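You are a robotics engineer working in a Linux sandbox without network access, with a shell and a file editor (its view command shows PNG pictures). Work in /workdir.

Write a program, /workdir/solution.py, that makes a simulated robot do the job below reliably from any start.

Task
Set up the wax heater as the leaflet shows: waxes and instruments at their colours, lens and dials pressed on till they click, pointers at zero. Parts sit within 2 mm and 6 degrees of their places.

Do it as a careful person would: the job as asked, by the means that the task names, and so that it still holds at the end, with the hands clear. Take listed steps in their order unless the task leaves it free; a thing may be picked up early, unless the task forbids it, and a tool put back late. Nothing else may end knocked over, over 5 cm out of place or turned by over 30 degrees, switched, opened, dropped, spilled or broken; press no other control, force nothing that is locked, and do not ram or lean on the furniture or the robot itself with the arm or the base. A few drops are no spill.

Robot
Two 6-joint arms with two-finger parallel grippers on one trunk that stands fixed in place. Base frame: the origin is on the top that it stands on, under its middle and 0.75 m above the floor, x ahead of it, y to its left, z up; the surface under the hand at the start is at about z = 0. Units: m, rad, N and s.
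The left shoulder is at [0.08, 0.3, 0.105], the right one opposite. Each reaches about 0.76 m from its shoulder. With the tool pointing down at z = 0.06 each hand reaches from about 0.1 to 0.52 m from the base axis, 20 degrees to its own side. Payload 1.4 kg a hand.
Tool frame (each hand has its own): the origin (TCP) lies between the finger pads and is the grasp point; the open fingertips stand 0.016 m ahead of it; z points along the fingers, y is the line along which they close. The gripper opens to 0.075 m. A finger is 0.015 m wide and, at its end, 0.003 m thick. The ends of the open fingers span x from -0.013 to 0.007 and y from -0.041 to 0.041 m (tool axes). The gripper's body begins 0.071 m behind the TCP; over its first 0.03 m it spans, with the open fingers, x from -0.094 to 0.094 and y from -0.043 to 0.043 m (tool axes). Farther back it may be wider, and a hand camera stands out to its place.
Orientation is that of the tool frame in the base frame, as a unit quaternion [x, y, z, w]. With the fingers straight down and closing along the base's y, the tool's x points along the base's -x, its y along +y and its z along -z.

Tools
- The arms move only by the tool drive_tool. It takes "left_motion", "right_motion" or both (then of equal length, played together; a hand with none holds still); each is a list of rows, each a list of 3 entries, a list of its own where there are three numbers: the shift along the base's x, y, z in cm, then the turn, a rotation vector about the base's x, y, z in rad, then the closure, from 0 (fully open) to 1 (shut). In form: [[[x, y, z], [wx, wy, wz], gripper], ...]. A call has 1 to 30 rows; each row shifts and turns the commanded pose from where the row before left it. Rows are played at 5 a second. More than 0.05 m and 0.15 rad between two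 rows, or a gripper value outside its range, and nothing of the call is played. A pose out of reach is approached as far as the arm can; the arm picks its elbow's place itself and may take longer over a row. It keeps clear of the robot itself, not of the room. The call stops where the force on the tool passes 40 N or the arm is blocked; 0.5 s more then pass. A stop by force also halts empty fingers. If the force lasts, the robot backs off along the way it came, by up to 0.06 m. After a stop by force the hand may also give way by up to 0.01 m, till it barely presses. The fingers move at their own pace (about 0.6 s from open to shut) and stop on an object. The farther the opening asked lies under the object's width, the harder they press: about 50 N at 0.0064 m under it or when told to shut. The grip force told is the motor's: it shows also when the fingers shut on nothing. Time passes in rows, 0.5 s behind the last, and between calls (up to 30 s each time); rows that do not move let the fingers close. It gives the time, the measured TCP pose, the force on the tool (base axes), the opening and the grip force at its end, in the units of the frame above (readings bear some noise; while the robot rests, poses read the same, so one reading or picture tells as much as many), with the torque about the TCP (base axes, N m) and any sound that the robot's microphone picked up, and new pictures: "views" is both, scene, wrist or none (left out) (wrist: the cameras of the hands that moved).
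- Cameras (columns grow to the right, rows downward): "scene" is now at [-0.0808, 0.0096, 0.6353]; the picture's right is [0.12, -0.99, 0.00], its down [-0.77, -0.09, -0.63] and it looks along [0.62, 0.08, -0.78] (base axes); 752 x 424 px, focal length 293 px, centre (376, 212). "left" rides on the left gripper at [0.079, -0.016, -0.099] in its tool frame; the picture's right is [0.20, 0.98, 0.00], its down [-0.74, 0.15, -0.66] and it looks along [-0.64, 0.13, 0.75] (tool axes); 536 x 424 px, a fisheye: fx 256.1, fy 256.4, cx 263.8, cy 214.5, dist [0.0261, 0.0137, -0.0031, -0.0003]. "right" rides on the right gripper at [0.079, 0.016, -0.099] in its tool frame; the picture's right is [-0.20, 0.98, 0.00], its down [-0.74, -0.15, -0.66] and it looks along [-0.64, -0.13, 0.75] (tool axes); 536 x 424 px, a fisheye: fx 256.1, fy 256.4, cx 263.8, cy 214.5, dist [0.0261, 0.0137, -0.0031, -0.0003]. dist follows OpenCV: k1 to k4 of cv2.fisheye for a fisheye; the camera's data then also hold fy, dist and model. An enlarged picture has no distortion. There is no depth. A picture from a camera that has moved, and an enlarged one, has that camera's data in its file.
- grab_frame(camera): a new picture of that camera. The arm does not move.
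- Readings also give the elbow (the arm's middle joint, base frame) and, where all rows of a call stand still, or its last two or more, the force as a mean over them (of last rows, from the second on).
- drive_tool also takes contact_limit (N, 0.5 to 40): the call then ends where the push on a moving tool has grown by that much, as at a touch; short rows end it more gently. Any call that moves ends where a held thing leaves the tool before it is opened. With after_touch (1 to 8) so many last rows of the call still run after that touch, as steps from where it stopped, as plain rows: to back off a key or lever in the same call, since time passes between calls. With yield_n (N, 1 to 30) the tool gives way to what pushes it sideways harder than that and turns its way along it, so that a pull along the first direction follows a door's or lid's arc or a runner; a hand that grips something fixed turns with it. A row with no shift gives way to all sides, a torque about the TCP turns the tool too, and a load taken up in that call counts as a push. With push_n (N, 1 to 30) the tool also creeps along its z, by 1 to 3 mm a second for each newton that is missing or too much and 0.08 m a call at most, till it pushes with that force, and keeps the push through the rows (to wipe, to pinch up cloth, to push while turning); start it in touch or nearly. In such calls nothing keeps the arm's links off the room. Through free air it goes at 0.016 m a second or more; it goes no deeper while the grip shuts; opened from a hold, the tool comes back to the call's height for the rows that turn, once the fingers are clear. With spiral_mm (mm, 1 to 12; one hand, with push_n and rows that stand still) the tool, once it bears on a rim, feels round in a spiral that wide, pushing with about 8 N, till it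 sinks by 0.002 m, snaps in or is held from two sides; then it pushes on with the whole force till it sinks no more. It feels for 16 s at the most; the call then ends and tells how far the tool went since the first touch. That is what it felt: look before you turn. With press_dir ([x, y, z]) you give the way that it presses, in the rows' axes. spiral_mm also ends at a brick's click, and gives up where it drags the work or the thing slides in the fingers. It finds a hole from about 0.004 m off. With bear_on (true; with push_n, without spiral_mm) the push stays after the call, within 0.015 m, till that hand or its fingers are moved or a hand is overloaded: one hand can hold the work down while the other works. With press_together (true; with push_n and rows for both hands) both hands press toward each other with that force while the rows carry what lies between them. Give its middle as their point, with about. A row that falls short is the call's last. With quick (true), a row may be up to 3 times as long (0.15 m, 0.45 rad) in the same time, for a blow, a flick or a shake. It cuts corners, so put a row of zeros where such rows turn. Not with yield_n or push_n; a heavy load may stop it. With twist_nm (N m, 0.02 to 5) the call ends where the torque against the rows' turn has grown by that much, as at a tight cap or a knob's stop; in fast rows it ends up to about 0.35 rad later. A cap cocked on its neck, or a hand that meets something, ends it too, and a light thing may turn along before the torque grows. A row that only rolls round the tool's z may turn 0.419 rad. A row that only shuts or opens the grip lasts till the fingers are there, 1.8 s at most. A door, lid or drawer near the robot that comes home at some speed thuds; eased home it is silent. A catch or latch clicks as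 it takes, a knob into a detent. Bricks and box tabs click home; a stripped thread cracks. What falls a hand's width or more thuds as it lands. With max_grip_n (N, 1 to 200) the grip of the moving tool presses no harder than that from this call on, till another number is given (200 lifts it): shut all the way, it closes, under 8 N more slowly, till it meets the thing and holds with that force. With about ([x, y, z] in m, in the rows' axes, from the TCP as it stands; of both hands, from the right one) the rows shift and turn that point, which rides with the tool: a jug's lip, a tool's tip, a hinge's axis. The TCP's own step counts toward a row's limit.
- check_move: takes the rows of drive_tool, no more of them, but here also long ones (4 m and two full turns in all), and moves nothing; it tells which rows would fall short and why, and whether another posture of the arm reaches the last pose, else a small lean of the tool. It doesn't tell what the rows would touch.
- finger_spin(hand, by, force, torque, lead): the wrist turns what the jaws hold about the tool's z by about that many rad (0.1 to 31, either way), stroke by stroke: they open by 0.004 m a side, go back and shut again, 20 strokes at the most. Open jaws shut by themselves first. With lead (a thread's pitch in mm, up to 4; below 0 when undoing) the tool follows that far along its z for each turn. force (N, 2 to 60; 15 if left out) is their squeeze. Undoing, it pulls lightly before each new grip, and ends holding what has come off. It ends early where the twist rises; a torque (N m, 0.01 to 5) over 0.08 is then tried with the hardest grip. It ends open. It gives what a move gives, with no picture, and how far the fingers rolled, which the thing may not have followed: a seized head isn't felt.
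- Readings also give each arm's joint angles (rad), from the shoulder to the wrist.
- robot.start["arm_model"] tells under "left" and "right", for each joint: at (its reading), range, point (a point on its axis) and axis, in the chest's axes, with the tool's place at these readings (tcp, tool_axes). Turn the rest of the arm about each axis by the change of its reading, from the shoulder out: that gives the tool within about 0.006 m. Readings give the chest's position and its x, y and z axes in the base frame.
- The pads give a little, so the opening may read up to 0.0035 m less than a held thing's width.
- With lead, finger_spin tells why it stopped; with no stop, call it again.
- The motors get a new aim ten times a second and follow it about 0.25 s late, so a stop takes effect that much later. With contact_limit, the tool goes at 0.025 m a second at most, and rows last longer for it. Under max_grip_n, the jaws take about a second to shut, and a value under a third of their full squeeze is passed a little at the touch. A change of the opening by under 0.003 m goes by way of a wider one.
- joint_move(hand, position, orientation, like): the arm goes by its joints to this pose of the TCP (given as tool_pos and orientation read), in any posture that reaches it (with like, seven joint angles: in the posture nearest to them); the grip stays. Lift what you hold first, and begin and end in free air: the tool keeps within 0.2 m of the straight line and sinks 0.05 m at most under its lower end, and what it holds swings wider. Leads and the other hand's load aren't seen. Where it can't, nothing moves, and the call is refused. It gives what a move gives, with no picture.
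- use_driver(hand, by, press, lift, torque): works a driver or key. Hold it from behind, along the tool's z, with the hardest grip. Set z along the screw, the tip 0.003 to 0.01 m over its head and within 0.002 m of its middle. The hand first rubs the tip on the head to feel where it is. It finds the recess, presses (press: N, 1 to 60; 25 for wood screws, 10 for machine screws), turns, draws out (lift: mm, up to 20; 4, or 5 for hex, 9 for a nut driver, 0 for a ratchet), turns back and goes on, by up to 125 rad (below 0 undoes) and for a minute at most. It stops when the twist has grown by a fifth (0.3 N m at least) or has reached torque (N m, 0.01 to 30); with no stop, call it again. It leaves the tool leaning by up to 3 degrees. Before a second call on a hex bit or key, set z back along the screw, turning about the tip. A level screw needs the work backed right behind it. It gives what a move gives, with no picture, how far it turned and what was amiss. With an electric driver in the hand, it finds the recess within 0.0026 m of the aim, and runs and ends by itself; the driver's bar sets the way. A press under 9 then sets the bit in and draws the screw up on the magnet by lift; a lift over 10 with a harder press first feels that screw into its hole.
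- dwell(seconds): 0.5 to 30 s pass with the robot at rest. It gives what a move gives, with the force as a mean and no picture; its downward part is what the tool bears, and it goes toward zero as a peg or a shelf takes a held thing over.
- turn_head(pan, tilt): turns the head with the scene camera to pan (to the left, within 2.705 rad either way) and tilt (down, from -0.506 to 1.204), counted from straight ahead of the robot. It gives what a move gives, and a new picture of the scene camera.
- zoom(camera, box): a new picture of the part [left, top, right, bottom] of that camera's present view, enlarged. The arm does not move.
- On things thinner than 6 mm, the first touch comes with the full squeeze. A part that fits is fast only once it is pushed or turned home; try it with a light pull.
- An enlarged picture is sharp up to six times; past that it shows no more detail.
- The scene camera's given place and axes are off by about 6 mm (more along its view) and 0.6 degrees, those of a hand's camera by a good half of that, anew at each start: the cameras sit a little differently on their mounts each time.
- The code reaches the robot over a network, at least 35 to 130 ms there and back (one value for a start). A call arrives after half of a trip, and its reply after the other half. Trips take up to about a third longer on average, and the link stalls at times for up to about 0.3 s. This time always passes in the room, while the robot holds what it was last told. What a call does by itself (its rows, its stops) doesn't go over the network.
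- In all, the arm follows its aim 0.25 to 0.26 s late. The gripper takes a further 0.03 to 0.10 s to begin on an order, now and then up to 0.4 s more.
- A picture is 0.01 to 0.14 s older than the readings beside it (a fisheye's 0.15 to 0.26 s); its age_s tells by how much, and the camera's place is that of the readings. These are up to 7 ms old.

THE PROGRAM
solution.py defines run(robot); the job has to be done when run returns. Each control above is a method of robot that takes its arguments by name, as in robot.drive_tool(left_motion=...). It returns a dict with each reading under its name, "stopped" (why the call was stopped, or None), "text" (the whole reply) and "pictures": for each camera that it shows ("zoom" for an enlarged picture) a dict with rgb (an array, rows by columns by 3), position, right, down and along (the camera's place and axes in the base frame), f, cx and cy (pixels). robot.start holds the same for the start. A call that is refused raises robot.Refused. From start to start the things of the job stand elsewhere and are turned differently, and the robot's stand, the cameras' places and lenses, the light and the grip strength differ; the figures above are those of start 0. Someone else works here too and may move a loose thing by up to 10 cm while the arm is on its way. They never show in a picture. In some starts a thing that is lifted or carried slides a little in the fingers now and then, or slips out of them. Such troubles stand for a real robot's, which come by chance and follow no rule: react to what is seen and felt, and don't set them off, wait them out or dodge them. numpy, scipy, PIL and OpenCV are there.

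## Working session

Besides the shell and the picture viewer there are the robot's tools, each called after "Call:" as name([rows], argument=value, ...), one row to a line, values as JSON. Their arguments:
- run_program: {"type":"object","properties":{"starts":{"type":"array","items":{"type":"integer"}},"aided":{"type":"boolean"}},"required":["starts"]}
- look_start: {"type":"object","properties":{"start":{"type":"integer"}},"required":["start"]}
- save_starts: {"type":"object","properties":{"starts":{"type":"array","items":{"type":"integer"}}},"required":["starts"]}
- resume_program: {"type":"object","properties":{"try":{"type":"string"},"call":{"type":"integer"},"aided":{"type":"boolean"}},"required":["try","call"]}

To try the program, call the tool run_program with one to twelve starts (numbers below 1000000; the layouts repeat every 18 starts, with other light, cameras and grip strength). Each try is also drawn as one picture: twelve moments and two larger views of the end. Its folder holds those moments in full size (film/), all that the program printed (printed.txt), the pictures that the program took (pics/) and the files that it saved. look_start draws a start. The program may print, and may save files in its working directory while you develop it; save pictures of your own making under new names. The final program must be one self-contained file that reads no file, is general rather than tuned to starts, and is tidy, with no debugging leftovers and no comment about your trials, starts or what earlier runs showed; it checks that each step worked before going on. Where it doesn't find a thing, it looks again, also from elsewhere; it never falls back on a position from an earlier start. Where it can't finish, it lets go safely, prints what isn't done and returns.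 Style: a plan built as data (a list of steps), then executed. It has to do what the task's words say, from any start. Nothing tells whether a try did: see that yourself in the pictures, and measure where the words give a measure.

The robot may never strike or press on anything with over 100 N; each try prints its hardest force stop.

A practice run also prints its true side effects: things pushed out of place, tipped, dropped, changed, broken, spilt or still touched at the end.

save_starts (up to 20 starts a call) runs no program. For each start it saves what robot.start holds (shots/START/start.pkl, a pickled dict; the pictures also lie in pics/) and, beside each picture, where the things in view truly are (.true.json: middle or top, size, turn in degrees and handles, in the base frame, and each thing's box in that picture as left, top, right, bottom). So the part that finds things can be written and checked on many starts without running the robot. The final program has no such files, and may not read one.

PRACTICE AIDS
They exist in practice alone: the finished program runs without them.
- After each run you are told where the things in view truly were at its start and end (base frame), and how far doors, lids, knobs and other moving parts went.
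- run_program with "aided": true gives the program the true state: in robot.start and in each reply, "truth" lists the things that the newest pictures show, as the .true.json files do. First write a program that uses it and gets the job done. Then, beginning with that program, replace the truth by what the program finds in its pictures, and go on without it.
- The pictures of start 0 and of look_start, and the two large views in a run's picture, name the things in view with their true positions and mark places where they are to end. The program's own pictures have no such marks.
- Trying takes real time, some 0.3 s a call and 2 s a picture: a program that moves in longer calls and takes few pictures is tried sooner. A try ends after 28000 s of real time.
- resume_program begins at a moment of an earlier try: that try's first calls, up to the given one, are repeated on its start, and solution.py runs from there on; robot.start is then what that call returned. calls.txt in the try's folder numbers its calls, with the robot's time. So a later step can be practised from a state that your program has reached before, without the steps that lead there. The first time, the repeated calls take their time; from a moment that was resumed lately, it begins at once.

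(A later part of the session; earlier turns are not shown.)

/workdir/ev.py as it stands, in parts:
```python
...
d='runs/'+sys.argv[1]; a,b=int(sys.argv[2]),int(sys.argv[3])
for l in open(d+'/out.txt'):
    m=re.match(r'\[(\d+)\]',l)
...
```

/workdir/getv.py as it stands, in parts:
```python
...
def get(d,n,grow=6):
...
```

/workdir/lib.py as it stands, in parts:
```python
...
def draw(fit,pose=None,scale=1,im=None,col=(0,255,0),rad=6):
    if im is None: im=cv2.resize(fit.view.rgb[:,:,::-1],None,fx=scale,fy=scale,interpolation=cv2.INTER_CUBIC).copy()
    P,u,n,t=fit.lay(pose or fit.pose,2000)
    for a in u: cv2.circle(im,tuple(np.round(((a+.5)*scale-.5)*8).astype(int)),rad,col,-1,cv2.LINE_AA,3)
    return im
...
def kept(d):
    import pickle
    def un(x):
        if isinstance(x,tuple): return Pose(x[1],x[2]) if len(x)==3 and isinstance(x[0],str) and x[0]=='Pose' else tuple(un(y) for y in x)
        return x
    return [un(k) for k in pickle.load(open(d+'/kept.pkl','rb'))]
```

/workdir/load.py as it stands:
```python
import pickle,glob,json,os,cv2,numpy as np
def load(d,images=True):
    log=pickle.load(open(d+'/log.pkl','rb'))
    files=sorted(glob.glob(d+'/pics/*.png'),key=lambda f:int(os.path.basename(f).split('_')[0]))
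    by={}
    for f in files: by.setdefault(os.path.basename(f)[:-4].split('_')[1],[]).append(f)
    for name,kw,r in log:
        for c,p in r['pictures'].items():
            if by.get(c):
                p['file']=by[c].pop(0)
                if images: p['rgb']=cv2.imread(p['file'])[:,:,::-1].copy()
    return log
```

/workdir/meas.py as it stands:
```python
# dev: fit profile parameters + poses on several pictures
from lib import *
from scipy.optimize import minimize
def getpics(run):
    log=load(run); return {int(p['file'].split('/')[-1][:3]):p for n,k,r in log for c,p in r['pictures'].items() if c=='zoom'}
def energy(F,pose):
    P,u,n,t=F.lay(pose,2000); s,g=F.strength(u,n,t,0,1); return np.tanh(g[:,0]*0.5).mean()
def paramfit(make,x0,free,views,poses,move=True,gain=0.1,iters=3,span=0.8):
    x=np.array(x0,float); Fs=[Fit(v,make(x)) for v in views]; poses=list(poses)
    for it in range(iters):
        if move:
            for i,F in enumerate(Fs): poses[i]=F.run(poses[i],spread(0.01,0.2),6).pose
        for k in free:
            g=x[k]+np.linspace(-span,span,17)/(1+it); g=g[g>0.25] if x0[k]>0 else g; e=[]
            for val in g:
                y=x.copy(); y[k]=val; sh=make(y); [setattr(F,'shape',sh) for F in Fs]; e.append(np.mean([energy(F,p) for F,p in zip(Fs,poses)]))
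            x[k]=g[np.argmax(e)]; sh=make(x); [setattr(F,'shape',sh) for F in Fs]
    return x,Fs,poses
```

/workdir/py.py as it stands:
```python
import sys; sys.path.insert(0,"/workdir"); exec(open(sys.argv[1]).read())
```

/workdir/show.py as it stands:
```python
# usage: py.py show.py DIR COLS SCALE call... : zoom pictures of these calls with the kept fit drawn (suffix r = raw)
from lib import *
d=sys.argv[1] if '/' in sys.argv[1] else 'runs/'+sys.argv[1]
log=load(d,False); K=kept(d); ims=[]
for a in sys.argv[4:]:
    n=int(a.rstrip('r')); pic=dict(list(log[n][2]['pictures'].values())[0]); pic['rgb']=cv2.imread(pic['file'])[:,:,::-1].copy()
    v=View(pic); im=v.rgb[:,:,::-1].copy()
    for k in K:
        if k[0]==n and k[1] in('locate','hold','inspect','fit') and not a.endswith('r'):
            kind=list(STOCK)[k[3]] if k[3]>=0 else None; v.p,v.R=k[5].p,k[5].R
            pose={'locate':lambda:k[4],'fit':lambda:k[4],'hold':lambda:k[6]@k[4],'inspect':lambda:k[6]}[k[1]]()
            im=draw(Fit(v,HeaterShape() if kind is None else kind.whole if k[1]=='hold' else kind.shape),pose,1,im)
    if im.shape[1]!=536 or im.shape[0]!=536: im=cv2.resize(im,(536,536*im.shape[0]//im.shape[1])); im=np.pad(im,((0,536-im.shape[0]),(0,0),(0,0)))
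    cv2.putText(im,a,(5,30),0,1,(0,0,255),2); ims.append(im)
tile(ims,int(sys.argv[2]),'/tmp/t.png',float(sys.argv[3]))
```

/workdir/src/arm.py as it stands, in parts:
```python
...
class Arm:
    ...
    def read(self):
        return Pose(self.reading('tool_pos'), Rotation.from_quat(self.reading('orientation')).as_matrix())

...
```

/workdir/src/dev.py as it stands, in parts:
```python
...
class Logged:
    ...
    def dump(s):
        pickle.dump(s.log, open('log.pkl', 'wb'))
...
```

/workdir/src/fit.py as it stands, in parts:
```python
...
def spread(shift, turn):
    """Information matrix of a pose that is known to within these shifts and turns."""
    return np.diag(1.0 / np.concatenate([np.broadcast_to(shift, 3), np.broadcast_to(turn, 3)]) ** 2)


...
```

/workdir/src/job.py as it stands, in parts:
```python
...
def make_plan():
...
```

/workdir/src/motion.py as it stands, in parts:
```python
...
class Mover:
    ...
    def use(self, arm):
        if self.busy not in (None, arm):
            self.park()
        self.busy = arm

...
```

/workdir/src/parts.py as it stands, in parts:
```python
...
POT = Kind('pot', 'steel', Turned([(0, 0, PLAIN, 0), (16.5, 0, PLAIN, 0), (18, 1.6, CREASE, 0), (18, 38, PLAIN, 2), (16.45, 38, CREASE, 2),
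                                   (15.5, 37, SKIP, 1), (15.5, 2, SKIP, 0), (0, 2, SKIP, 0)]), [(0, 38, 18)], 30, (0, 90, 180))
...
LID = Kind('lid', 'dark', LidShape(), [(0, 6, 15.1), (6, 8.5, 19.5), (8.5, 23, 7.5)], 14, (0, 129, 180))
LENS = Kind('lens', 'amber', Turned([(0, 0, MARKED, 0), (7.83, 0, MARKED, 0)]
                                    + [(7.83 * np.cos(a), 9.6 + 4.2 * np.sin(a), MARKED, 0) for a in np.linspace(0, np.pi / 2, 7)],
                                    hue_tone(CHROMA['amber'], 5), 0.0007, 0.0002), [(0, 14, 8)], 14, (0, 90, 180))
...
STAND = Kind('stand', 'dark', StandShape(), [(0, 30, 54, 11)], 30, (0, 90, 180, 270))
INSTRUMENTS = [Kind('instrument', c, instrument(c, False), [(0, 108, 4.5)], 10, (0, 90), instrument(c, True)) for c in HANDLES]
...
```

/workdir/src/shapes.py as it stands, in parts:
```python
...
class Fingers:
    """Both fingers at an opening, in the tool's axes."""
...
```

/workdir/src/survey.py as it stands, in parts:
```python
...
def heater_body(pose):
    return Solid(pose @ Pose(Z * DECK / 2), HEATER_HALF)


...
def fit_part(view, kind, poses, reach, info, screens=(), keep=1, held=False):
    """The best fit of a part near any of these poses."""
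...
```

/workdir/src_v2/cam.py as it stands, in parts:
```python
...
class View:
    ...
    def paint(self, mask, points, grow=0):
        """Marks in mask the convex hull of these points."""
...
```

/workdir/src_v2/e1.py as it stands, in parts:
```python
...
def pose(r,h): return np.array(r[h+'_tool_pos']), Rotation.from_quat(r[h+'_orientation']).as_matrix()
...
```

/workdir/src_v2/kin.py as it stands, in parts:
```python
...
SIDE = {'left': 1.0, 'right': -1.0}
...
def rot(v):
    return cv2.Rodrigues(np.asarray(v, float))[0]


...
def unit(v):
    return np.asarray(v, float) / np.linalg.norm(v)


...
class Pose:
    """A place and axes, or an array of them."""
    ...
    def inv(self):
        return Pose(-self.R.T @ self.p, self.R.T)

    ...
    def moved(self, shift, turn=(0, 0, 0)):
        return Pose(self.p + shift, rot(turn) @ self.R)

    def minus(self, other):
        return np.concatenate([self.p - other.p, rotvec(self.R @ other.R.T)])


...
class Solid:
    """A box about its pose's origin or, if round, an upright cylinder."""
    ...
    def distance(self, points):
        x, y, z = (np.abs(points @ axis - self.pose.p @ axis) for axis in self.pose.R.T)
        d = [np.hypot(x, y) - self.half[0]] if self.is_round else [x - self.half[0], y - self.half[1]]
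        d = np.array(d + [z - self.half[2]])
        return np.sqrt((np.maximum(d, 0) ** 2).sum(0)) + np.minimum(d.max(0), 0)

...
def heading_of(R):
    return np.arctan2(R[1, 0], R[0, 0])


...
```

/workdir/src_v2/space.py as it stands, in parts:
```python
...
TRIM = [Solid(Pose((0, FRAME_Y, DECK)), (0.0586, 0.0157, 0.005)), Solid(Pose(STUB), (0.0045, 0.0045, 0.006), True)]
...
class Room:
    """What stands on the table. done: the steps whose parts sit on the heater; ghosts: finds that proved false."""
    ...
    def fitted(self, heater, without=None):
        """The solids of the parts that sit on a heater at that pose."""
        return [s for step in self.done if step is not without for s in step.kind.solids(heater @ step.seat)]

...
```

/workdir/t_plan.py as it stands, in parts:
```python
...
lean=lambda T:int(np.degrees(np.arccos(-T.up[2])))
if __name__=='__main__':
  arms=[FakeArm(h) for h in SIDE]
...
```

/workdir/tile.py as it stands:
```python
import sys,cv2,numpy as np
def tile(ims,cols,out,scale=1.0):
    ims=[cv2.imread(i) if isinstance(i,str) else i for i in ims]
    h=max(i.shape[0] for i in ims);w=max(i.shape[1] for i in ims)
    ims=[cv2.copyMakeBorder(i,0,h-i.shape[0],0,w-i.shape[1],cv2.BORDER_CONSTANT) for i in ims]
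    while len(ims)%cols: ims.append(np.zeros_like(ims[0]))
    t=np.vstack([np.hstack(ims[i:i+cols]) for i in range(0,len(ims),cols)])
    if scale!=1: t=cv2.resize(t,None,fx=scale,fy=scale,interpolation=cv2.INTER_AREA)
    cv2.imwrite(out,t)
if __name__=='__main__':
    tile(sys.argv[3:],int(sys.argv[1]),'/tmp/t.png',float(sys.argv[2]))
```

View /tmp/t.png

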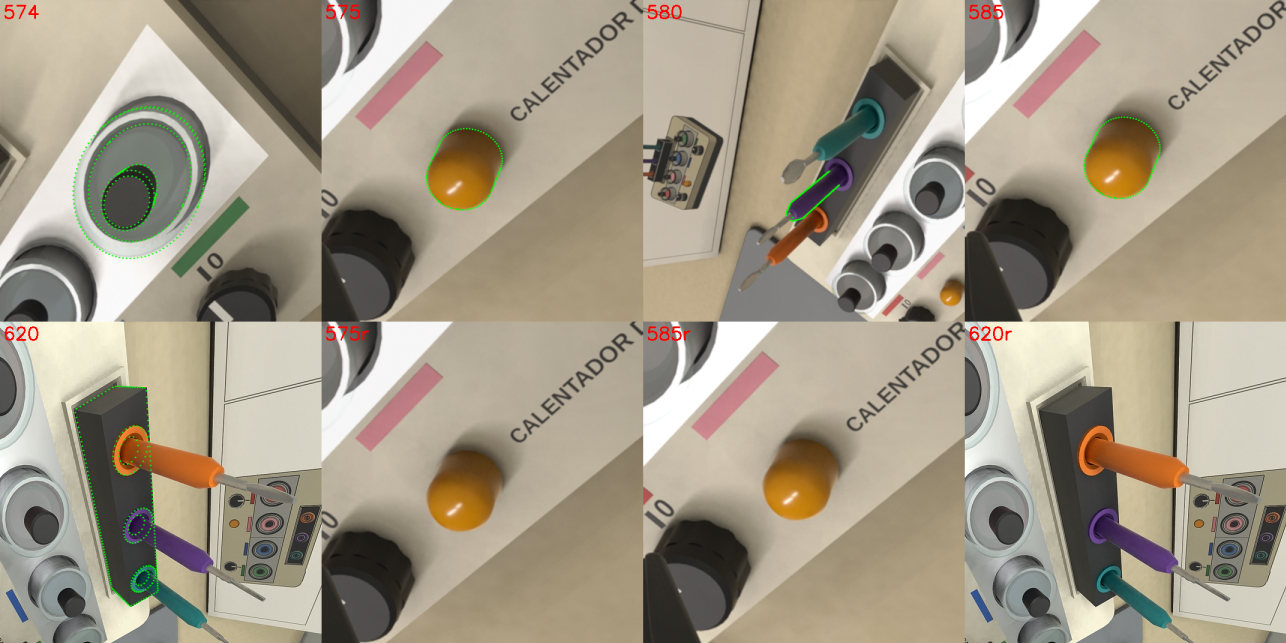

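```bash
cd /workdir; cat > /tmp/a.py <<'E'
import pickle,numpy as np
np.set_printoptions(precision=2,suppress=True,linewidth=200)
for d in ['014_start0','014_start1','014_start3']:
    L=pickle.load(open('runs/'+d+'/log.pkl','rb')); out=[];ages=[];dt=[]
    for n in range(1,len(L)-2):
        if L[n][0]=='drive_tool' and L[n+1][0]=='zoom' and L[n+2][0]=='zoom' and L[n+1][1]['camera']!='scene':
            a,b=(L[n+i][2]['pictures']['zoom'] for i in(1,2))
            out.append(np.linalg.norm(np.subtract(a['position'],b['position']))*1000); ages.append(a.get('age_s'))
    print(d,np.percentile(out,[10,50,90,100]),np.percentile(ages,[0,50,100]))
print([k for k in L[570][2]], L[570][2]['text'][:300]); print(L[570][2]['pictures']['zoom'].keys())
E
python3 /tmp/a.py; sed -n 1,155p src/fit.py
```

```text
014_start0 [  0.     0.12   0.91 562.81] [0.17 0.19 0.26]
014_start1 [  0.     0.14   0.59 569.8 ] [0.18 0.2  0.22]
014_start3 [  0.1    0.22   0.87 566.6 ] [0.15 0.18 0.21]
['stopped', 'text', 'clock', 'left_tool_pos', 'left_orientation', 'left_wrist_force', 'left_torque', 'left_grip_width', 'left_grip_force', 'left_joint angles', 'left_elbow', 'right_tool_pos', 'right_orientation', 'right_wrist_force', 'right_torque', 'right_grip_width', 'right_grip_force', 'right_joint angles', 'right_elbow', "right joints allow a turn about the tool's z of", 'chest position', 'chest axes', 'head pan, tilt', 'truth', 'pictures'] clock: 847.6
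left_tool_pos: [0.26, 0.2995, 0.5008]
left_orientation: [0.001, 0.706, 0.0, 0.708]
left_wrist_force: [0.6, -0.1, 0.1]
left_torque: [-0.04, -0.01, 0.0]
left_grip_width: 0.0215
left_grip_force: 0.0
left_joint angles: [0.016, -0.661, 0.0, 1.316, 0.915, 1.585, 0.0]
left_elbow: [-0.082, 0.30


# ---------------------------------------------------------------- fitting outlines to pictures
def segment(a, b, step, tag):
    """Edge samples: rows of point, tangent and tag. Seen from outside, the marked side lies to the left."""
    a, b = np.array(a, float), np.array(b, float)
    n = max(1, int(np.linalg.norm(b - a) / step + 0.5))
    points = a + (b - a) * ((np.arange(n) + 0.5) / n)[:, None]
    return np.column_stack([points, np.tile(unit(b - a), (n, 1)), np.full(n, tag)])


def circle(centre, radius, n, tag):
    a = 2 * np.pi * (np.arange(n) + 0.5) / n
    c, s, o = np.cos(a), np.sin(a), np.zeros(n)
    return np.column_stack([np.column_stack([c, s, o]) * radius + centre, -s, c, o, np.full(n, tag)])


def rectangle(x0, x1, y0, y1, z, step, tag):
    c = [(x0, y0, z), (x1, y0, z), (x1, y1, z), (x0, y1, z)]
    return np.vstack([segment(c[i], c[(i + 1) % 4], step, tag) for i in range(4)])


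def sample(image, px):
    return cv2.remap(image, px.astype(np.float32), None, cv2.INTER_LINEAR, borderMode=cv2.BORDER_REPLICATE)


def spread(shift, turn):
    """Information matrix of a pose that is known to within these shifts and turns."""
    return np.diag(1.0 / np.concatenate([np.broadcast_to(shift, 3), np.broadcast_to(turn, 3)]) ** 2)


# A tone tells how an edge looks: weights for the relative step in red, green and blue toward the
# marked side, a weight for the step's size, and how much the edge counts in a fit's score.
def step_tone(inner, outer):
    step = np.log(np.divide(inner, outer))
    gain = 1 / (0.2 * np.linalg.norm(step))
    return [*(2 * gain * unit(step)), -gain, 1]


def hue_tone(chroma, plain=0.8):
    step = np.array([chroma[0], 0, chroma[1]])
    return [*(unit(step - step.mean()) / (0.05 + 0.07 * np.linalg.norm(step))), plain, 1]


DARK_TONE, LIGHT_TONE = [-2.4, -2.4, -2.4, 0, 1], [1.6, 1.6, 1.6, 0, 1]
PLAIN_TONE, CREASE_TONE = [0, 0, 0, 12, 1], [0, 0, 0, 12, 0.3]


class Fit:
    """Moves a shape till its edges lie on a picture's edges. Blur may swell the whole outline by about BLEED pixels."""
    BLEED = 0.3

    def __init__(self, view, shape, screens=()):
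        self.view, self.shape, self.screens = view, shape, screens
        self.tones = np.array(shape.tones, np.float32)
        self.pose, self.info, self.score, self.seen = None, np.zeros((6, 6)), 0.0, 0.0

    def lay(self, pose, most=260):
        """The visible edge samples: points, pixels, normals (toward the marked side) and tones."""
        view = self.view
        edges = self.shape.edges(pose.inv @ view.p)
        edges = edges[::len(edges) // most + 1]
        P = pose @ edges[:, :3]
        u = view.project(P)
        t = view.project(P + edges[:, 3:6] @ pose.R.T * 1e-4) - u
        t /= np.linalg.norm(t, axis=1, keepdims=True) + 1e-12
        ok = view.shows(P, u)
        for screen in self.screens:
            ok &= ~screen.hides(P, view.p)
        self.seen = ok.mean() if len(ok) else 0.0
        return P[ok], u[ok], np.column_stack([t[:, 1], -t[:, 0]])[ok], self.tones[edges[ok, 6].astype(int)]

    @staticmethod
    def contrast(step, tones):
        return (step @ tones[:, :3, None])[..., 0] + np.sqrt((step * step) @ np.ones(3, np.float32)) * tones[:, 3:4]

    def strength(self, u, n, tones, half, step):
        """How well the picture matches each edge at offsets along its normal."""
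        s = np.arange(-half - 3, half + 4) * step
        at, image = u[:, None] + n[:, None] * s[None, :, None], self.view.blurred(step)
        line = sum(sample(image, at + n[:, None, ::-1] * [k, -k]) for k in (-1.3 * step, 0, 1.3 * step)) / 3
        return s[3:-3], self.contrast((line[:, 4:-2] - line[:, 2:-4]) / ((line[:, 6:] + line[:, :-6]) / 2 + 15), tones)

    def run(self, pose, info, reach, prior=None):
        """Refines pose, searching reach pixels around the edges. info tells how well prior is known."""
        prior = prior or pose
        self.pose, self.score = pose, 0.0
        known = np.pad(info, (0, 1))
        known[6, 6] = 1 / (self.BLEED ** 2 + (getattr(self.shape, 'slack', 0) * self.scale(pose.p)) ** 2)
        stages = [reach]
        while stages[-1] > 3.1:
            stages.append(max(3.0, stages[-1] * 0.55))
        for reach in stages + stages[-1:]:
            P, u, n, tones = self.lay(pose)
            if len(P) < 10:
                return self
            step = 1 if reach <= 9 else 2 if reach <= 20 else 4
            s, g = self.strength(u, n, tones, int(np.ceil(reach / step)) + 1, step)
            left, mid, right = g[:, :-2], g[:, 1:-1], g[:, 2:]
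            peak = np.where((mid >= left) & (mid > right), np.tanh(np.maximum(mid, 0)) ** 2, 0)
            where = s[1:-1] + step * np.clip(0.5 * (left - right) / np.minimum(left - 2 * mid + right, -1e-9), -0.5, 0.5)
            slope = ((self.view.project(P + np.eye(3)[:, None] * 1e-5) - u) * n).sum(2).T * 1e5
            J = np.column_stack([slope, np.cross(P - pose.p, slope), np.ones(len(P))])
            off, d = np.append(pose.minus(prior), 0), np.zeros(7)
            for width in np.geomspace(reach * 0.6, max(0.8, reach * 0.2), 5):
                like = peak * np.exp(-0.5 * ((where - (J @ d)[:, None]) / width) ** 2)
                like /= like.sum(1, keepdims=True) + 0.08
                weight = like.sum(1) * min(1.0, 60.0 / len(P)) / (0.6 * width) ** 2
                goal = (like * where).sum(1) / (like.sum(1) + 1e-9)
                H = J.T @ (J * weight[:, None])
                d = np.linalg.solve(H + known, J.T @ (weight * goal) - known @ off)
            pose = pose.moved(d[:3], d[3:6])
        slack = max(1.0, 2e-4 * np.linalg.norm(slope, axis=1).mean())
        support = (peak * np.exp(-0.5 * ((where - (J @ d)[:, None]) / slack) ** 2)).max(1)
        self.info = H[:6, :6] - np.outer(H[6, :6], H[6, :6]) / (H[6, 6] + known[6, 6])
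        self.pose, self.score = pose, float(np.average(support, weights=tones[:, 4]))
        return self

    def search(self, pose, info, reach, step):
        """Shifts pose to where its outline meets the most edges; gives it and a score."""
        P, u, n, tones = self.lay(pose, 90)
        if len(P) < 10:
            return pose, 0.0
        g = np.arange(-(reach // step), reach // step + 1) * step
        shifts = np.array([(x, y) for x in g for y in g if x * x + y * y <= 1.3 * reach ** 2], np.float32)
        grid = np.tile((u + n * step).astype(np.float32), len(shifts)) + shifts.ravel()
        across = np.tile((n * 2 * step).astype(np.float32), len(shifts))
        a, b = (sample(self.view.blurred(step), at.reshape(len(u), -1, 2)) for at in (grid, grid - across))
        match = np.tanh(np.maximum(self.contrast((a - b) / ((a + b) / 2 + 15), tones), 0))
        total = tones[:, 4] @ match / tones[:, 4].sum() * (1 - 0.08 * (shifts ** 2).sum(1) / reach ** 2)
        mid = P.mean(0)
        ray = self.view.rays(self.view.project(mid) + shifts[np.argmax(total)])
        depth = ray @ info[:3, :3] @ (mid - self.view.p) / (ray @ info[:3, :3] @ ray)
        return pose.moved(self.view.p + ray * depth - mid), float(total.max())

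    def scale(self, point):
        """Pixels per metre at a point."""
        return self.view.f[0] / max(0.03, (point - self.view.p) @ self.view.R[:, 2])

    def near(self, poses, reach, info, keep=1):
        """The best fit within about reach metres of any of these poses."""
        scale = self.scale(poses[0].p)
        coarse = scale * max(0.0015, reach / 16)
        step = 2 if coarse < 3 else 4 if coarse < 7 else 8
        found = sorted((self.search(p, info, max(step, scale * reach), step) for p in poses), key=lambda f: -f[1])
        fits = [copy.copy(self).run(pose, info, max(1.5 * step + 2, 0.003 * scale)) for pose, _ in found[:keep]]
        return max(fits, key=lambda f: f.score)

    def sighting(self, known, doubt):
        """Where the camera stood, with its information matrix, if the thing is at known to within doubt."""
        eye = known @ self.pose.inv @ Pose(self.view.p, self.view.R)
        info = self.info - self.info @ np.linalg.solve(self.info + doubt, self.info)
        lever = np.eye(6)
        lever[:3, 3:] = np.cross(known.p - eye.p, np.eye(3))
        return eye, lever.T @ info @ leverTraceback (most recent call last):
  File "/tmp/a.py", line 10, in <module>
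    print([k for k in L[570][2]], L[570][2]['text'][:300]); print(L[570][2]['pictures']['zoom'].keys())
                                                                  ~~~~~~~~~~~~~~~~~~~~~^^^^^^^^
KeyError: 'zoom'
```

```bash
cd /workdir; cat > /tmp/a.py <<'E'
import pickle,numpy as np
np.set_printoptions(precision=2,suppress=True,linewidth=200)
for d in ['014_start0','014_start1','014_start3']:
    L=pickle.load(open('runs/'+d+'/log.pkl','rb')); out=[]
    for n in range(1,len(L)-2):
        if L[n][0]=='drive_tool' and L[n+1][0]=='zoom' and L[n+1][1]['camera']!='scene':
            h=L[n+1][1]['camera']
            if h+'_motion' not in L[n][1]: continue
            m=L[n][1][h+'_motion']; last=np.linalg.norm(m[-1][0])*10
            a,b=(np.array(L[n+i][2][h+'_tool_pos']) for i in(0,1))
            c=np.array(L[n+2][2][h+'_tool_pos']) if L[n+2][0]=='zoom' else b*np.nan
            out.append((last,np.linalg.norm(a-b)*1000,np.linalg.norm(c-b)*1000,L[n+1][2]['clock']-L[n][2]['clock']))
    out=np.array(out)
    for lo,hi in((0,5),(5,12),(12,25),(25,50)):
        o=out[(out[:,0]>=lo)&(out[:,0]<hi)]
        if len(o): print(d,lo,len(o),'end->zoom',np.percentile(o[:,1],[50,90,100]),'zoom->zoom',np.nanpercentile(o[:,2],[50,90,100]),o[:,3].mean())
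E
python3 /tmp/a.py 2>&1 | grep -v Warn
```

```text
Traceback (most recent call last):
  File "/tmp/a.py", line 10, in <module>
    a,b=(np.array(L[n+i][2][h+'_tool_pos']) for i in(0,1))
    ^^^
  File "/tmp/a.py", line 10, in <genexpr>
    a,b=(np.array(L[n+i][2][h+'_tool_pos']) for i in(0,1))
                  ~~~~~~~~~^^^^^^^^^^^^^^^
KeyError: 'left_tool_pos'
```

```bash
cd /workdir; cat > /tmp/a.py <<'E'
from lib import *
import pickle
np.set_printoptions(precision=2,suppress=True,linewidth=200)
def rd(r,h): return Pose(r[h+'_tool_pos'],Rotation.from_quat(r[h+'_orientation']).as_matrix())
for d in ['014_start0','014_start1','014_start3']:
    L=pickle.load(open('runs/'+d+'/log.pkl','rb')); out=[]
    s=L[0][2]; M={h:rd(s,h).inv@np.array(s['pictures'][h]['position']) for h in SIDE}
    for n in range(1,len(L)-2):
        if L[n][0]=='drive_tool' and L[n+1][0]=='zoom' and L[n+1][1]['camera']!='scene':
            h=L[n+1][1]['camera']
            if h+'_motion' not in L[n][1]: continue
            m=L[n][1][h+'_motion']; last=np.linalg.norm(m[-1][0])*10
            a=rd(L[n][2],h)@M[h]; b=np.array(L[n+1][2]['pictures']['zoom']['position'])
            c=np.array(L[n+2][2]['pictures']['zoom']['position']) if L[n+2][0]=='zoom' and L[n+2][1]['camera']==h else b*np.nan
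            out.append((last,np.linalg.norm(a-b)*1000,np.linalg.norm(c-b)*1000))
    out=np.array(out)
    for lo,hi in((0,5),(5,12),(12,25),(25,50)):
        o=out[(out[:,0]>=lo)&(out[:,0]<hi)]
        if len(o): print(d,lo,len(o),'end->zoom',np.percentile(o[:,1],[50,90,100]),'zoom->zoom',np.nanpercentile(o[:,2],[50,90,100]))
print(L[570][2]['text'][:400])
E
python3 py.py /tmp/a.py 2>&1 | grep -v Warn
```

```text
014_start0 0 49 end->zoom [0.45 0.81 1.55] zoom->zoom [0.1 0.1 0.1]
014_start0 5 51 end->zoom [0.51 0.84 1.24] zoom->zoom [0.1  0.24 0.9 ]
014_start0 12 8 end->zoom [0.57 1.05 1.07] zoom->zoom [0.54 1.06 1.17]
014_start0 25 18 end->zoom [0.59 0.98 1.51] zoom->zoom [0.22 0.62 1.28]
014_start1 0 43 end->zoom [0.69 1.35 1.95] zoom->zoom [0.17 0.17 0.17]
014_start1 5 32 end->zoom [0.64 1.34 1.83] zoom->zoom [0.14 0.17 0.41]
014_start1 12 8 end->zoom [0.81 1.03 1.15] zoom->zoom [0.1  0.13 0.14]
014_start1 25 19 end->zoom [0.69 1.34 1.96] zoom->zoom [0.3  1.   1.61]
014_start3 0 52 end->zoom [0.51 0.88 1.3 ] zoom->zoom [0.48 0.56 0.58]
014_start3 5 40 end->zoom [0.52 0.88 1.44] zoom->zoom [0.24 0.88 1.95]
014_start3 12 19 end->zoom [0.63 1.04 1.47] zoom->zoom [0.2  0.67 0.81]
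014_start3 25 27 end->zoom [0.67 1.1  1.23] zoom->zoom [0.17 0.51 0.86]
clock: 847.6
left_tool_pos: [0.26, 0.2995, 0.5008]
left_orientation: [0.001, 0.706, 0.0, 0.708]
left_wrist_force: [0.6, -0.1, 0.1]
left_torque: [-0.04, -0.01, 0.0]
left_grip_width: 0.0215
left_grip_force: 0.0
left_joint angles: [0.016, -0.661, 0.0, 1.316, 0.915, 1.585, 0.0]
left_elbow: [-0.082, 0.302, 0.3131]
right_tool_pos: [0.4343, 0.0243, 0.172]
right_orientation: [0.689, -0.664, -0.184, -0.223
```

```bash
cd /workdir; python3 show.py 014_start0 2 1.2 570 583; python3 - <<'E'
import pickle,numpy as np
L=pickle.load(open('/workdir/runs/014_start0/log.pkl','rb'))
for n in range(569,578):
    r=L[n][2]; p=r['pictures'].get('zoom')
    print(n,L[n][0],p and np.round(np.array(p['position'])*1000,1),p and np.round(p['along'],4),p and p.get('age_s'),p and round(p['f']))
E
```

```text
569 drive_tool None None None None
570 zoom [373.9 -64.9 293.2] [-0.1967  0.7813 -0.5924] 0.23 535
571 zoom [373.8 -64.8 293. ] [-0.1973  0.781  -0.5925] 0.252 2000
572 zoom [373.8 -64.8 293. ] [-0.1973  0.781  -0.5925] 0.252 1848
573 zoom [373.8 -64.8 293. ] [-0.1973  0.781  -0.5926] 0.23 1432
574 zoom [373.8 -64.8 293. ] [-0.1973  0.781  -0.5926] 0.244 998
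575 zoom [373.8 -64.8 293. ] [-0.1973  0.781  -0.5926] 0.256 2000
576 zoom [373.8 -64.8 293. ] [-0.1973  0.781  -0.5926] 0.238 2000
577 zoom [373.8 -64.8 293. ] [-0.1974  0.781  -0.5926] 0.255 1515
```

View /tmp/t.png

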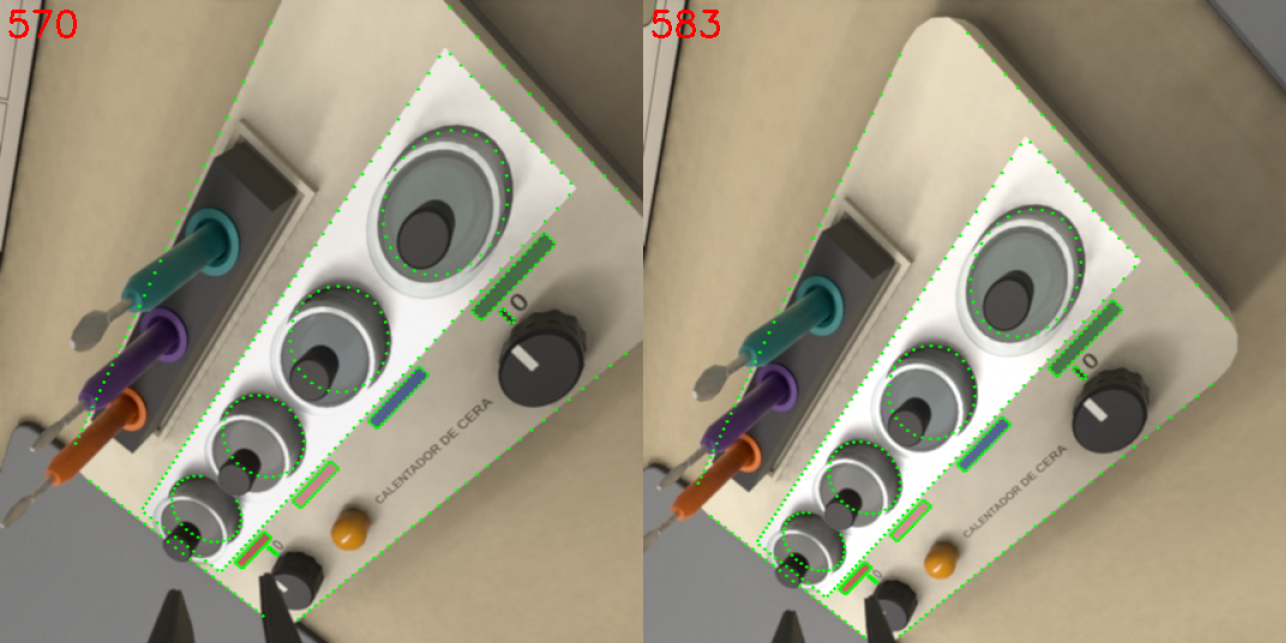

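```bash
cd /workdir; cat lib.py getv.py load.py ed.py; sed -n 1,200p src/shapes.py | grep -n "class LidShape" -A32; grep -n "class View" -A62 src/cam.py
```

```text
import sys,os
sys.path.insert(0,'/workdir')
from load import load
from tile import tile
for f in 'kin cam fit turned shapes parts survey space arm plan motion sight job'.split():
    if os.path.exists(f'/workdir/src/{f}.py'): exec(compile(open(f'/workdir/src/{f}.py').read(),f'/workdir/src/{f}.py','exec'))
np.set_printoptions(precision=4,suppress=True,linewidth=170)
def draw(fit,pose=None,scale=1,im=None,col=(0,255,0),rad=6):
    if im is None: im=cv2.resize(fit.view.rgb[:,:,::-1],None,fx=scale,fy=scale,interpolation=cv2.INTER_CUBIC).copy()
    P,u,n,t=fit.lay(pose or fit.pose,2000)
    for a in u: cv2.circle(im,tuple(np.round(((a+.5)*scale-.5)*8).astype(int)),rad,col,-1,cv2.LINE_AA,3)
    return im
def pano(d):
    log=load(d if '/' in str(d) else f'/workdir/runs/008_start{d}')
    return stitch([View(r['pictures']['zoom']) for a,k,r in log if a=='zoom' and k['camera']=='scene'][:6],900),log
def say(*a): pass
def keep(*a): pass
def kept(d):
    import pickle
    def un(x):
        if isinstance(x,tuple): return Pose(x[1],x[2]) if len(x)==3 and isinstance(x[0],str) and x[0]=='Pose' else tuple(un(y) for y in x)
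        return x
    return [un(k) for k in pickle.load(open(d+'/kept.pkl','rb'))]
from meas import *
_c={}
def get(d,n,grow=6):
    d=d if '/' in d else 'runs/'+d
    if d not in _c: _c[d]=load(d,False),kept(d)
    log,K=_c[d]
    pic=dict(list(log[n][2]['pictures'].values())[0]); pic['rgb']=cv2.imread(pic['file'])[:,:,::-1].copy(); v=View(pic)
    k=[k for k in K if k[0]==n and k[1] in('locate','hold','inspect','fit')][0]; v.p,v.R=k[5].p,k[5].R
    v.mask=v.blank(); v.k=k
    if k[1]=='hold':
        v.tool=k[6]; w=[r[k[2]+'_grip_width'] for a,b,r in log[:n] if k[2]+'_grip_width' in r][-1]; v.width=w
        for f in Fingers(w).both: v.paint(v.mask,k[6]@f.rings.reshape(-1,3),grow)
    return v,(k[6]@k[4] if k[1]=='hold' else k[6] if k[1]=='inspect' else k[4])
def profile(v,pose,R=22,H=(-5,27),s=24,gain=1):
    e=pose.inv@v.p; side=unit(np.cross(Z,e))
    r,z=np.meshgrid(np.arange(-R*s,R*s)/s,np.arange(H[1]*s,H[0]*s,-1)/s)
    im=sample(v.rgb,v.project(pose@((r[...,None]*side+z[...,None]*Z)/1000)))[:,:,::-1].astype(float)
    im=np.clip((im-np.median(im))*gain+128 if gain>1 else im,0,255).astype(np.uint8).copy()
    for a in range(-R,R+1):
        for b in range(H[0],H[1]+1): cv2.circle(im,((a+R)*s,(H[1]-b)*s),2 if a%5==0 and b%5==0 else 0,(0,0,255),-1)
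    return im
import pickle,glob,json,os,cv2,numpy as np
def load(d,images=True):
    log=pickle.load(open(d+'/log.pkl','rb'))
    files=sorted(glob.glob(d+'/pics/*.png'),key=lambda f:int(os.path.basename(f).split('_')[0]))
    by={}
    for f in files: by.setdefault(os.path.basename(f)[:-4].split('_')[1],[]).append(f)
    for name,kw,r in log:
        for c,p in r['pictures'].items():
            if by.get(c):
                p['file']=by[c].pop(0)
                if images: p['rgb']=cv2.imread(p['file'])[:,:,::-1].copy()
    return log
def sub(f,a,b):
    f='/workdir/src/'+f+'.py'; s=open(f).read(); assert s.count(a)==1,(f,a,s.count(a)); open(f,'w').write(s.replace(a,b))
def cut(f,a,z,b):
    "replace from a up to (not including) z; z=None: to the end"
    f='/workdir/src/'+f+'.py'; s=open(f).read(); assert s.count(a)==1,(f,a,s.count(a)); i=s.index(a); j=len(s) if z is None else s.index(z,i+1); open(f,'w').write(s[:i]+b+s[j:])
62:class LidShape(Turned):
63-    """The lid: a dark knob on a clear disc, through which its spigot shows."""
64-
65-    def __init__(self):
66-        knob = [(6.45, 8.9, MARKED, 3), (7.6, 21.9, MARKED, 1), (6.5, 23, MARKED, 1), (0, 23, SKIP, 0)]
67-        super().__init__([(0, 6, SKIP, 0), (19.5, 6, PLAIN, 0), (19.5, 8, PLAIN, 1)] + knob)
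68-        self.knob = Turned([(0, 8.9, SKIP, 0)] + knob)
69-        self.spigot = Turned([(0, 0, SKIP, 0), (13, 0, CREASE, 0), (15.1, 2.65, CREASE, 0), (15.1, 6, CREASE, 0), (0, 6, SKIP, 0)])
70-
71-    def edges(self, eye):
72-        under = self.spigot.edges(eye)
73-        return np.vstack([super().edges(eye), under[~self.knob.hides(under[:, :3], eye)]])
74-
75-
76-# Chroma: the logarithms of red and of blue over green, in neutral light.
77-CHROMA = {'red': (0.97, -0.08), 'pink': (0.41, 0.10), 'blue': (-0.55, 0.56), 'green': (-0.60, -0.50),
78-          'amber': (0.45, -1.5), 'orange': (0.75, -0.95), 'purple': (0.45, 0.8), 'teal': (-1.1, 0.0)}
79-TABLE_CHROMA, CREAM_CHROMA = np.array([0.075, -0.16]), np.array([0.035, -0.09])
80-WAXES, HANDLES = ('red', 'pink', 'blue', 'green'), ('orange', 'purple', 'teal')
81-RING_X, RING_TOP = (-0.036, 0.0, 0.036), 0.030
82-
83-
84-class StandShape(Lofted):
85-    """The stand, with x from its orange ring to its teal one."""
86-    tones = [DARK_TONE] + [hue_tone(CHROMA[c]) for c in HANDLES]
87-
88-    def __init__(self):
89-        super().__init__([(0, -54, 54, -11, 11), (28, -54, 54, -11, 11)], 0.002)
90-        self.collars = np.vstack([circle((x, 0, RING_TOP), 0.009, 30, 1 + i) for i, x in enumerate(RING_X)]
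91-                                 + [circle((x, 0, RING_TOP - 0.0018), 0.0051, 14, MARKED) for x in RING_X])
92-
93-    def edges(self, eye):
94-        return np.vstack([super().edges(eye), self.collars[:len(self.collars) * (unit(eye - Z * RING_TOP)[2] > 0.25)]])
4:class View:
5-    """A picture with its camera: axes R (columns right, down, along) and place p."""
6-
7-    def __init__(self, pic):
8-        self.rgb = np.ascontiguousarray(pic['rgb'][:, :, :3])
9-        self.p = np.array(pic['position'], float)
10-        u, _, vt = np.linalg.svd(np.array([pic['right'], pic['down'], pic['along']], float).T)
11-        self.R = u @ vt
12-        self.f = np.array([pic['f'], pic.get('fy') or pic['f']], float)
13-        self.c = np.array([pic['cx'], pic['cy']], float) - 0.5
14-        self.dist = np.array(pic['dist'], float) if pic.get('model') == 'fisheye' else None
15-        self.blurs, self.mask, self.cast = {}, None, np.zeros(2)
16-
17-    def bend(self, theta):
18-        t2 = theta * theta
19-        k = self.dist
20-        return theta * (1 + t2 * (k[0] + t2 * (k[1] + t2 * (k[2] + t2 * k[3]))))
21-
22-    def pixels(self, local):
23-        """Pixels of points given in the camera's own axes."""
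24-        if self.dist is None:
25-            return local[..., :2] / np.maximum(local[..., 2:], 1e-4) * self.f + self.c
26-        r = np.hypot(local[..., 0], local[..., 1]) + 1e-12
27-        scale = self.bend(np.arctan2(r, local[..., 2])) / r
28-        return local[..., :2] * scale[..., None] * self.f + self.c
29-
30-    def project(self, points):
31-        return self.pixels((np.asarray(points, float) - self.p) @ self.R)
32-
33-    def rays(self, px):
34-        xy = (np.asarray(px, float) - self.c) / self.f
35-        if self.dist is None:
36-            local = np.concatenate([xy, np.ones_like(xy[..., :1])], -1)
37-        else:
38-            r = np.linalg.norm(xy, axis=-1, keepdims=True) + 1e-12
39-            theta = r.copy()
40-            for _ in range(6):
41-                theta = theta * r / self.bend(theta)
42-            local = np.concatenate([xy / r * np.sin(theta), np.cos(theta)], -1)
43-        return local / np.linalg.norm(local, axis=-1, keepdims=True) @ self.R.T
44-
45-    def on_level(self, px, z):
46-        d = self.rays(px)
47-        return self.p + d * ((z - self.p[2]) / np.minimum(d[..., 2:], -1e-3))
48-
49-    def blurred(self, step):
50-        if step not in self.blurs:
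51-            self.blurs[step] = cv2.GaussianBlur(self.rgb.astype(np.float32), (0, 0), 0.7 * step)
52-        return self.blurs[step]
53-
54-    def shows(self, points, px):
55-        """Whether these points, at these pixels, lie in the picture and outside its mask."""
56-        h, w = self.rgb.shape[:2]
57-        ok = (px[..., 0] > 3) & (px[..., 0] < w - 4) & (px[..., 1] > 3) & (px[..., 1] < h - 4)
58-        ok &= (points - self.p) @ self.R[:, 2] > 0.01
59-        if self.mask is not None:
60-            ok[ok] = self.mask[px[ok][:, 1].astype(int), px[ok][:, 0].astype(int)] == 0
61-        return ok
62-
63-    def paint(self, mask, points, grow=0):
64-        """Marks in mask the convex hull of these points."""
65-        points = points[(points - self.p) @ self.R[:, 2] > 0.02]
66-        if len(points) > 2:
```

```bash
cd /workdir; cat > t_seat.py <<'E'
from getv import *
import glob,pickle
np.set_printoptions(precision=2,suppress=True,linewidth=200)
plan=make_plan(); rng=np.random.default_rng(0)
def cases(d):
    log,K=load(d,False),kept(d); names={int(l[1:l.index(']')]):l for l in open(d+'/out.txt') if ' seated ' in l}
    s=log[0][2]; M={}; done=[]
    for k in K:
        if k[1]=='sighting': M[k[2]]=k[4][0]
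        if k[1]!='inspect': continue
        step=[p for p in plan if 'seated '+p.name in names[k[0]]][0]; done+=[step]*(step not in done)
        v,_=get(d,k[0]); w=[r[k[2]+'_grip_width'] for a,b,r in log[:k[0]] if k[2]+'_grip_width' in r][-1]
        for f in Fingers(w).both: v.paint(v.mask,k[5]@M[k[2]].inv@f.rings.reshape(-1,3),2+0.006*v.f[0])
        room=Room(); room.done=list(done); yield k[0],v,step,k[4]@step.seat.inv,room
def failure(kind):
    a=rng.uniform(0,6.28); u=np.array([np.cos(a),np.sin(a),0])
    if kind is LID: return Pose(u*0.003+Z*0.003,rot(np.cross(u,Z)*0.17))
    if kind is STAND:
        s=rng.choice([-1,1]); return Pose(X*s*0.002+Z*0.0025,rot(-Y*s*0.046)) if rng.random()<.5 else Pose(Y*s*0.002+Z*0.0025,rot(X*s*0.23))
    if kind is POT: return Pose(u*0.003+Z*0.02,rot(np.cross(u,Z)*0.1))
    if kind in INSTRUMENTS: return Pose(Z*0.015)
    return Pose(Z*(0.006 if kind is LENS else 0.009))
def measure(v,step,heater,room,seat):
    kind=step.kind
    screens=[heater_body(heater.moved(-Z*0.0005))]+[s for s in room.fitted(heater,step) if s.distance(heater@step.seat@kind.middle)>0.012]
    ray=unit(seat@kind.middle-v.p); info=spread(0.002,0.03); info[:3,:3]+=np.outer(ray,ray)/0.0005**2
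    fit=fit_part(v,kind,[seat],0.002,info,screens)
    d=fit.pose@kind.middle-seat@kind.middle
    return fit.score,np.linalg.norm(np.cross(d,ray))*1000,np.linalg.norm(fit.pose.up-seat.up)*100,abs(heading_of(seat.R.T@fit.pose.R))*100,np.degrees(np.arccos(-ray[2]))
if __name__=='__main__':
    res={}
    for d in sorted(sum((glob.glob('runs/'+a+'*') for a in sys.argv[2:]),[])):
        for n,v,step,heater,room in cases(d):
            seat=heater@step.seat
            res.setdefault(step.kind.name,[]).append((d[-8:],n,measure(v,step,heater,room,seat),measure(v,step,heater,room,seat@failure(step.kind).inv)))
    pickle.dump(res,open('/tmp/seat.pkl','wb'))
    import matplotlib; matplotlib.use('Agg'); import matplotlib.pyplot as P
    f,ax=P.subplots(2,3,figsize=(13,7))
    for a,(k,r) in zip(ax.ravel(),res.items()):
        p,q=(np.array([x[i] for x in r]) for i in(2,3)); a.plot(p[:,1],p[:,0],'g.',q[:,1],q[:,0],'rx'); a.set_title(k); a.grid()
        for x in r:
            if x[2][0]<.55 or x[2][1]>2.2: a.text(x[2][1],x[2][0],x[0][-1]+':%d'%x[1],fontsize=7)
    P.tight_layout(); P.savefig('/tmp/t.png',dpi=85)
E
python3 -c "import matplotlib" && time python3 py.py t_seat.py 014
```

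```text
Traceback (most recent call last):
  File "<string>", line 1, in <module>
    import matplotlib
ModuleNotFoundError: No module named 'matplotlib'
```

```bash
cd /workdir; python3 - <<'E'
s=open('t_seat.py').read(); i=s.index("    import matplotlib")
s=s[:i]+'''    for k,r in res.items():
        p,q=(np.array([x[i] for x in r]) for i in(2,3)); print(k,len(r),'pos score',np.percentile(p[:,0],[0,10,50]),'slip',np.percentile(p[:,1],[50,90,100]),'tilt',np.percentile(p[:,2],[90,100]),'yaw',p[:,3].max().round(1))
        print('   neg',' '.join('%.2f/%.1f/%.0f'%tuple(x[:3]) for x in q[np.argsort(q[:,1]-10*q[:,0])][:9]))
        print('   worst pos',' '.join('%s:%d=%.2f/%.1f/%.0f'%(x[0][-1],x[1],*x[2][:3]) for x in sorted(r,key=lambda x:10*x[2][0]-x[2][1])[:5]))
'''
open('t_seat.py','w').write(s)
E
sed -i 's/sys.argv\[2:\]/sys.argv[2:]/' t_seat.py; time python3 py.py t_seat.py 014
```

```text
pot 23 pos score [0.69 0.7  0.76] slip [0.58 0.84 1.79] tilt [1.5  1.82] yaw 0.0
   neg 0.00/0.0/0 0.00/0.0/0 0.00/0.0/0 0.00/0.0/0 0.00/0.0/0 0.00/0.0/0 0.00/0.0/0 0.00/0.0/0 0.00/0.0/0
   worst pos 3:89=0.69/1.8/1 4:114=0.70/0.8/0 5:108=0.69/0.6/0 6:60=0.71/0.6/1 3:117=0.70/0.3/1
lid 39 pos score [0.62 0.64 0.71] slip [0.8  1.89 3.03] tilt [1.35 4.53] yaw 0.0
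   neg 0.81/0.5/17 0.85/1.4/17 0.88/1.8/17 0.79/1.0/18 0.72/0.4/18 0.75/0.7/17 0.73/0.8/17 0.74/1.0/17 0.72/1.2/17
   worst pos 5:338=0.63/3.0/5 1:359=0.64/1.7/2 6:290=0.62/1.5/0 0:572=0.70/2.0/1 0:571=0.71/2.0/1
lens 12 pos score [0.75 0.79 0.84] slip [0.54 1.41 2.2 ] tilt [5.07 5.24] yaw 0.1
   neg 0.85/1.2/2 0.94/2.7/7 0.82/1.8/5 0.77/1.6/2 0.68/0.8/5 0.82/2.3/10 0.79/2.0/5 0.79/2.3/7 0.90/3.4/11
   worst pos 0:575=0.82/2.2/1 3:676=0.75/1.1/5 1:530=0.84/1.4/1 0:394=0.79/0.4/3 3:667=0.79/0.4/5
dial 17 pos score [0.76 0.79 0.83] slip [0.67 1.85 2.54] tilt [2.37 3.03] yaw 1.4
   neg 0.95/1.5/2 0.85/1.9/1 0.86/2.1/8 0.88/2.6/2 0.95/3.3/1 0.94/3.5/0 0.89/3.7/9 0.80/4.7/1 0.20/0.2/4
   worst pos 0:576=0.82/2.5/1 3:429=0.78/1.5/2 1:532=0.83/1.5/1 1:409=0.76/0.7/2 0:577=0.92/2.2/1
stand 9 pos score [0.61 0.62 0.73] slip [0.84 0.98 1.03] tilt [6.37 7.59] yaw 1.0
   neg 0.81/0.9/4 0.74/0.6/20 0.77/1.8/18 0.73/1.8/18 0.68/1.6/6 0.61/1.3/3 0.72/3.0/6 0.56/2.3/19 0.37/3.8/5
   worst pos 3:670=0.61/0.8/6 0:578=0.62/0.9/2 0:620=0.67/1.0/2 1:454=0.74/1.0/5 3:497=0.73/0.7/8
instrument 25 pos score [0.42 0.55 0.83] slip [0.8  1.94 3.72] tilt [5.21 9.34] yaw 0.1
   neg 0.92/7.8/5 0.85/7.9/5 0.78/7.4/0 0.82/8.1/4 0.76/7.7/3 0.67/7.0/3 0.30/3.4/13 0.76/8.4/5 0.76/8.4/4
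   worst pos 3:549=0.55/3.7/5 3:552=0.42/1.4/5 0:580=0.53/1.9/4 0:581=0.56/1.7/4 0:586=0.56/0.9/4
real	0m13.891s
user	0m13.171s
sys	0m0.870s
```

```bash
cd /workdir; cat > /tmp/a.py <<'E'
from t_seat import *
ims=[]
for d in sorted(glob.glob('runs/014*')):
    for n,v,step,heater,room in cases(d):
        if step.kind is not STAND: continue
        kind=STAND; out=[]
        screens=[heater_body(heater.moved(-Z*0.0005)),Solid(heater@TRIM[0].pose,TRIM[0].half)]+room.fitted(heater,step)
        for f in (Pose(Z*0),Pose(X*0.002+Z*0.0025,rot(-Y*0.046)),Pose(-X*0.002+Z*0.0025,rot(Y*0.046))):
            seat=heater@step.seat@f.inv
            ray=unit(seat@kind.middle-v.p); info=spread(0.002,0.03); info[:3,:3]+=np.outer(ray,ray)/0.001**2
            fit=fit_part(v,kind,[seat],0.002,info,screens)
            out+=['%.2f'%fit.score,((seat.inv@fit.pose).minus(Pose(Z*0))*[1000,1000,1000,100,100,100]).round(1)]
            if not f.p.any(): ims.append(draw(fit))
        print(d[-1],n,*out)
tile([cv2.resize(i,(536,536)) for i in ims[:8]],4,'/tmp/t.png',0.7)
E
python3 py.py /tmp/a.py | sed 's/  */ /g'
```

```text
0 497 0.77 [ 0.8 0. 0.8 1.2 -0.2 0.2] 0.76 [ 1.5 0.2 2.2 1.1 -4.2 0.4] 0.77 [-1.1 -0. 3.3 1.1 4.3 0.1]
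0 578 0.78 [-1.6 1.1 -1.3 0.9 1.7 -0.6] 0.81 [-0.5 1.6 -0. 2. -2. -0.3] 0.77 [-3.8 1.1 1.1 1. 6.4 -0.6]
0 620 0.75 [ 0.5 1. -2.2 3.4 -1.6 0.5] 0.75 [ 2.6 1. 0.3 3.3 -6.1 0.6] 0.75 [-1.4 1.2 0.1 3.7 2.8 0.3]
0 627 0.88 [ 0.7 1.5 -0.9 3.6 0.1 -0.1] 0.88 [ 2.7 1.5 1.5 3.5 -4.4 0.1] 0.88 [-1.4 1.5 1.5 3.7 4.6 -0.2]
1 454 0.80 [-0.5 0.1 -1.8 0.9 1.5 -0.4] 0.81 [ 1.5 0.4 0.4 2.2 -2.9 -0.3] 0.81 [-2.6 0.1 0.6 1.2 6.1 -0.4]
1 457 0.78 [-0.4 0.5 -0.5 3.5 -0.5 0.2] 0.78 [ 1.6 0.5 1.9 3.5 -5. 0.3] 0.79 [-2.4 0.6 1.7 3.4 4. -0. ]
1 533 0.80 [ 0.4 0.6 -0.6 4.3 -0.6 1. ] 0.80 [ 2.4 0.6 1.8 4.3 -5.1 1.1] 0.80 [-1.6 0.6 1.8 4.4 3.9 0.8]
3 497 0.79 [-0. 0.7 -0.3 1.3 -0.4 -0.7] 0.80 [ 0.9 0.9 1.1 1.5 -4.3 -0.4] 0.80 [-2.1 0.7 2.1 1.3 4.2 -0.7]
3 670 0.72 [ 0.3 2.6 -1. 6.4 0.7 0. ] 0.73 [ 2.3 2.8 1.4 6.5 -3.7 0.4] 0.72 [-1.8 2.7 1.5 6.4 5.3 -0.1]
```

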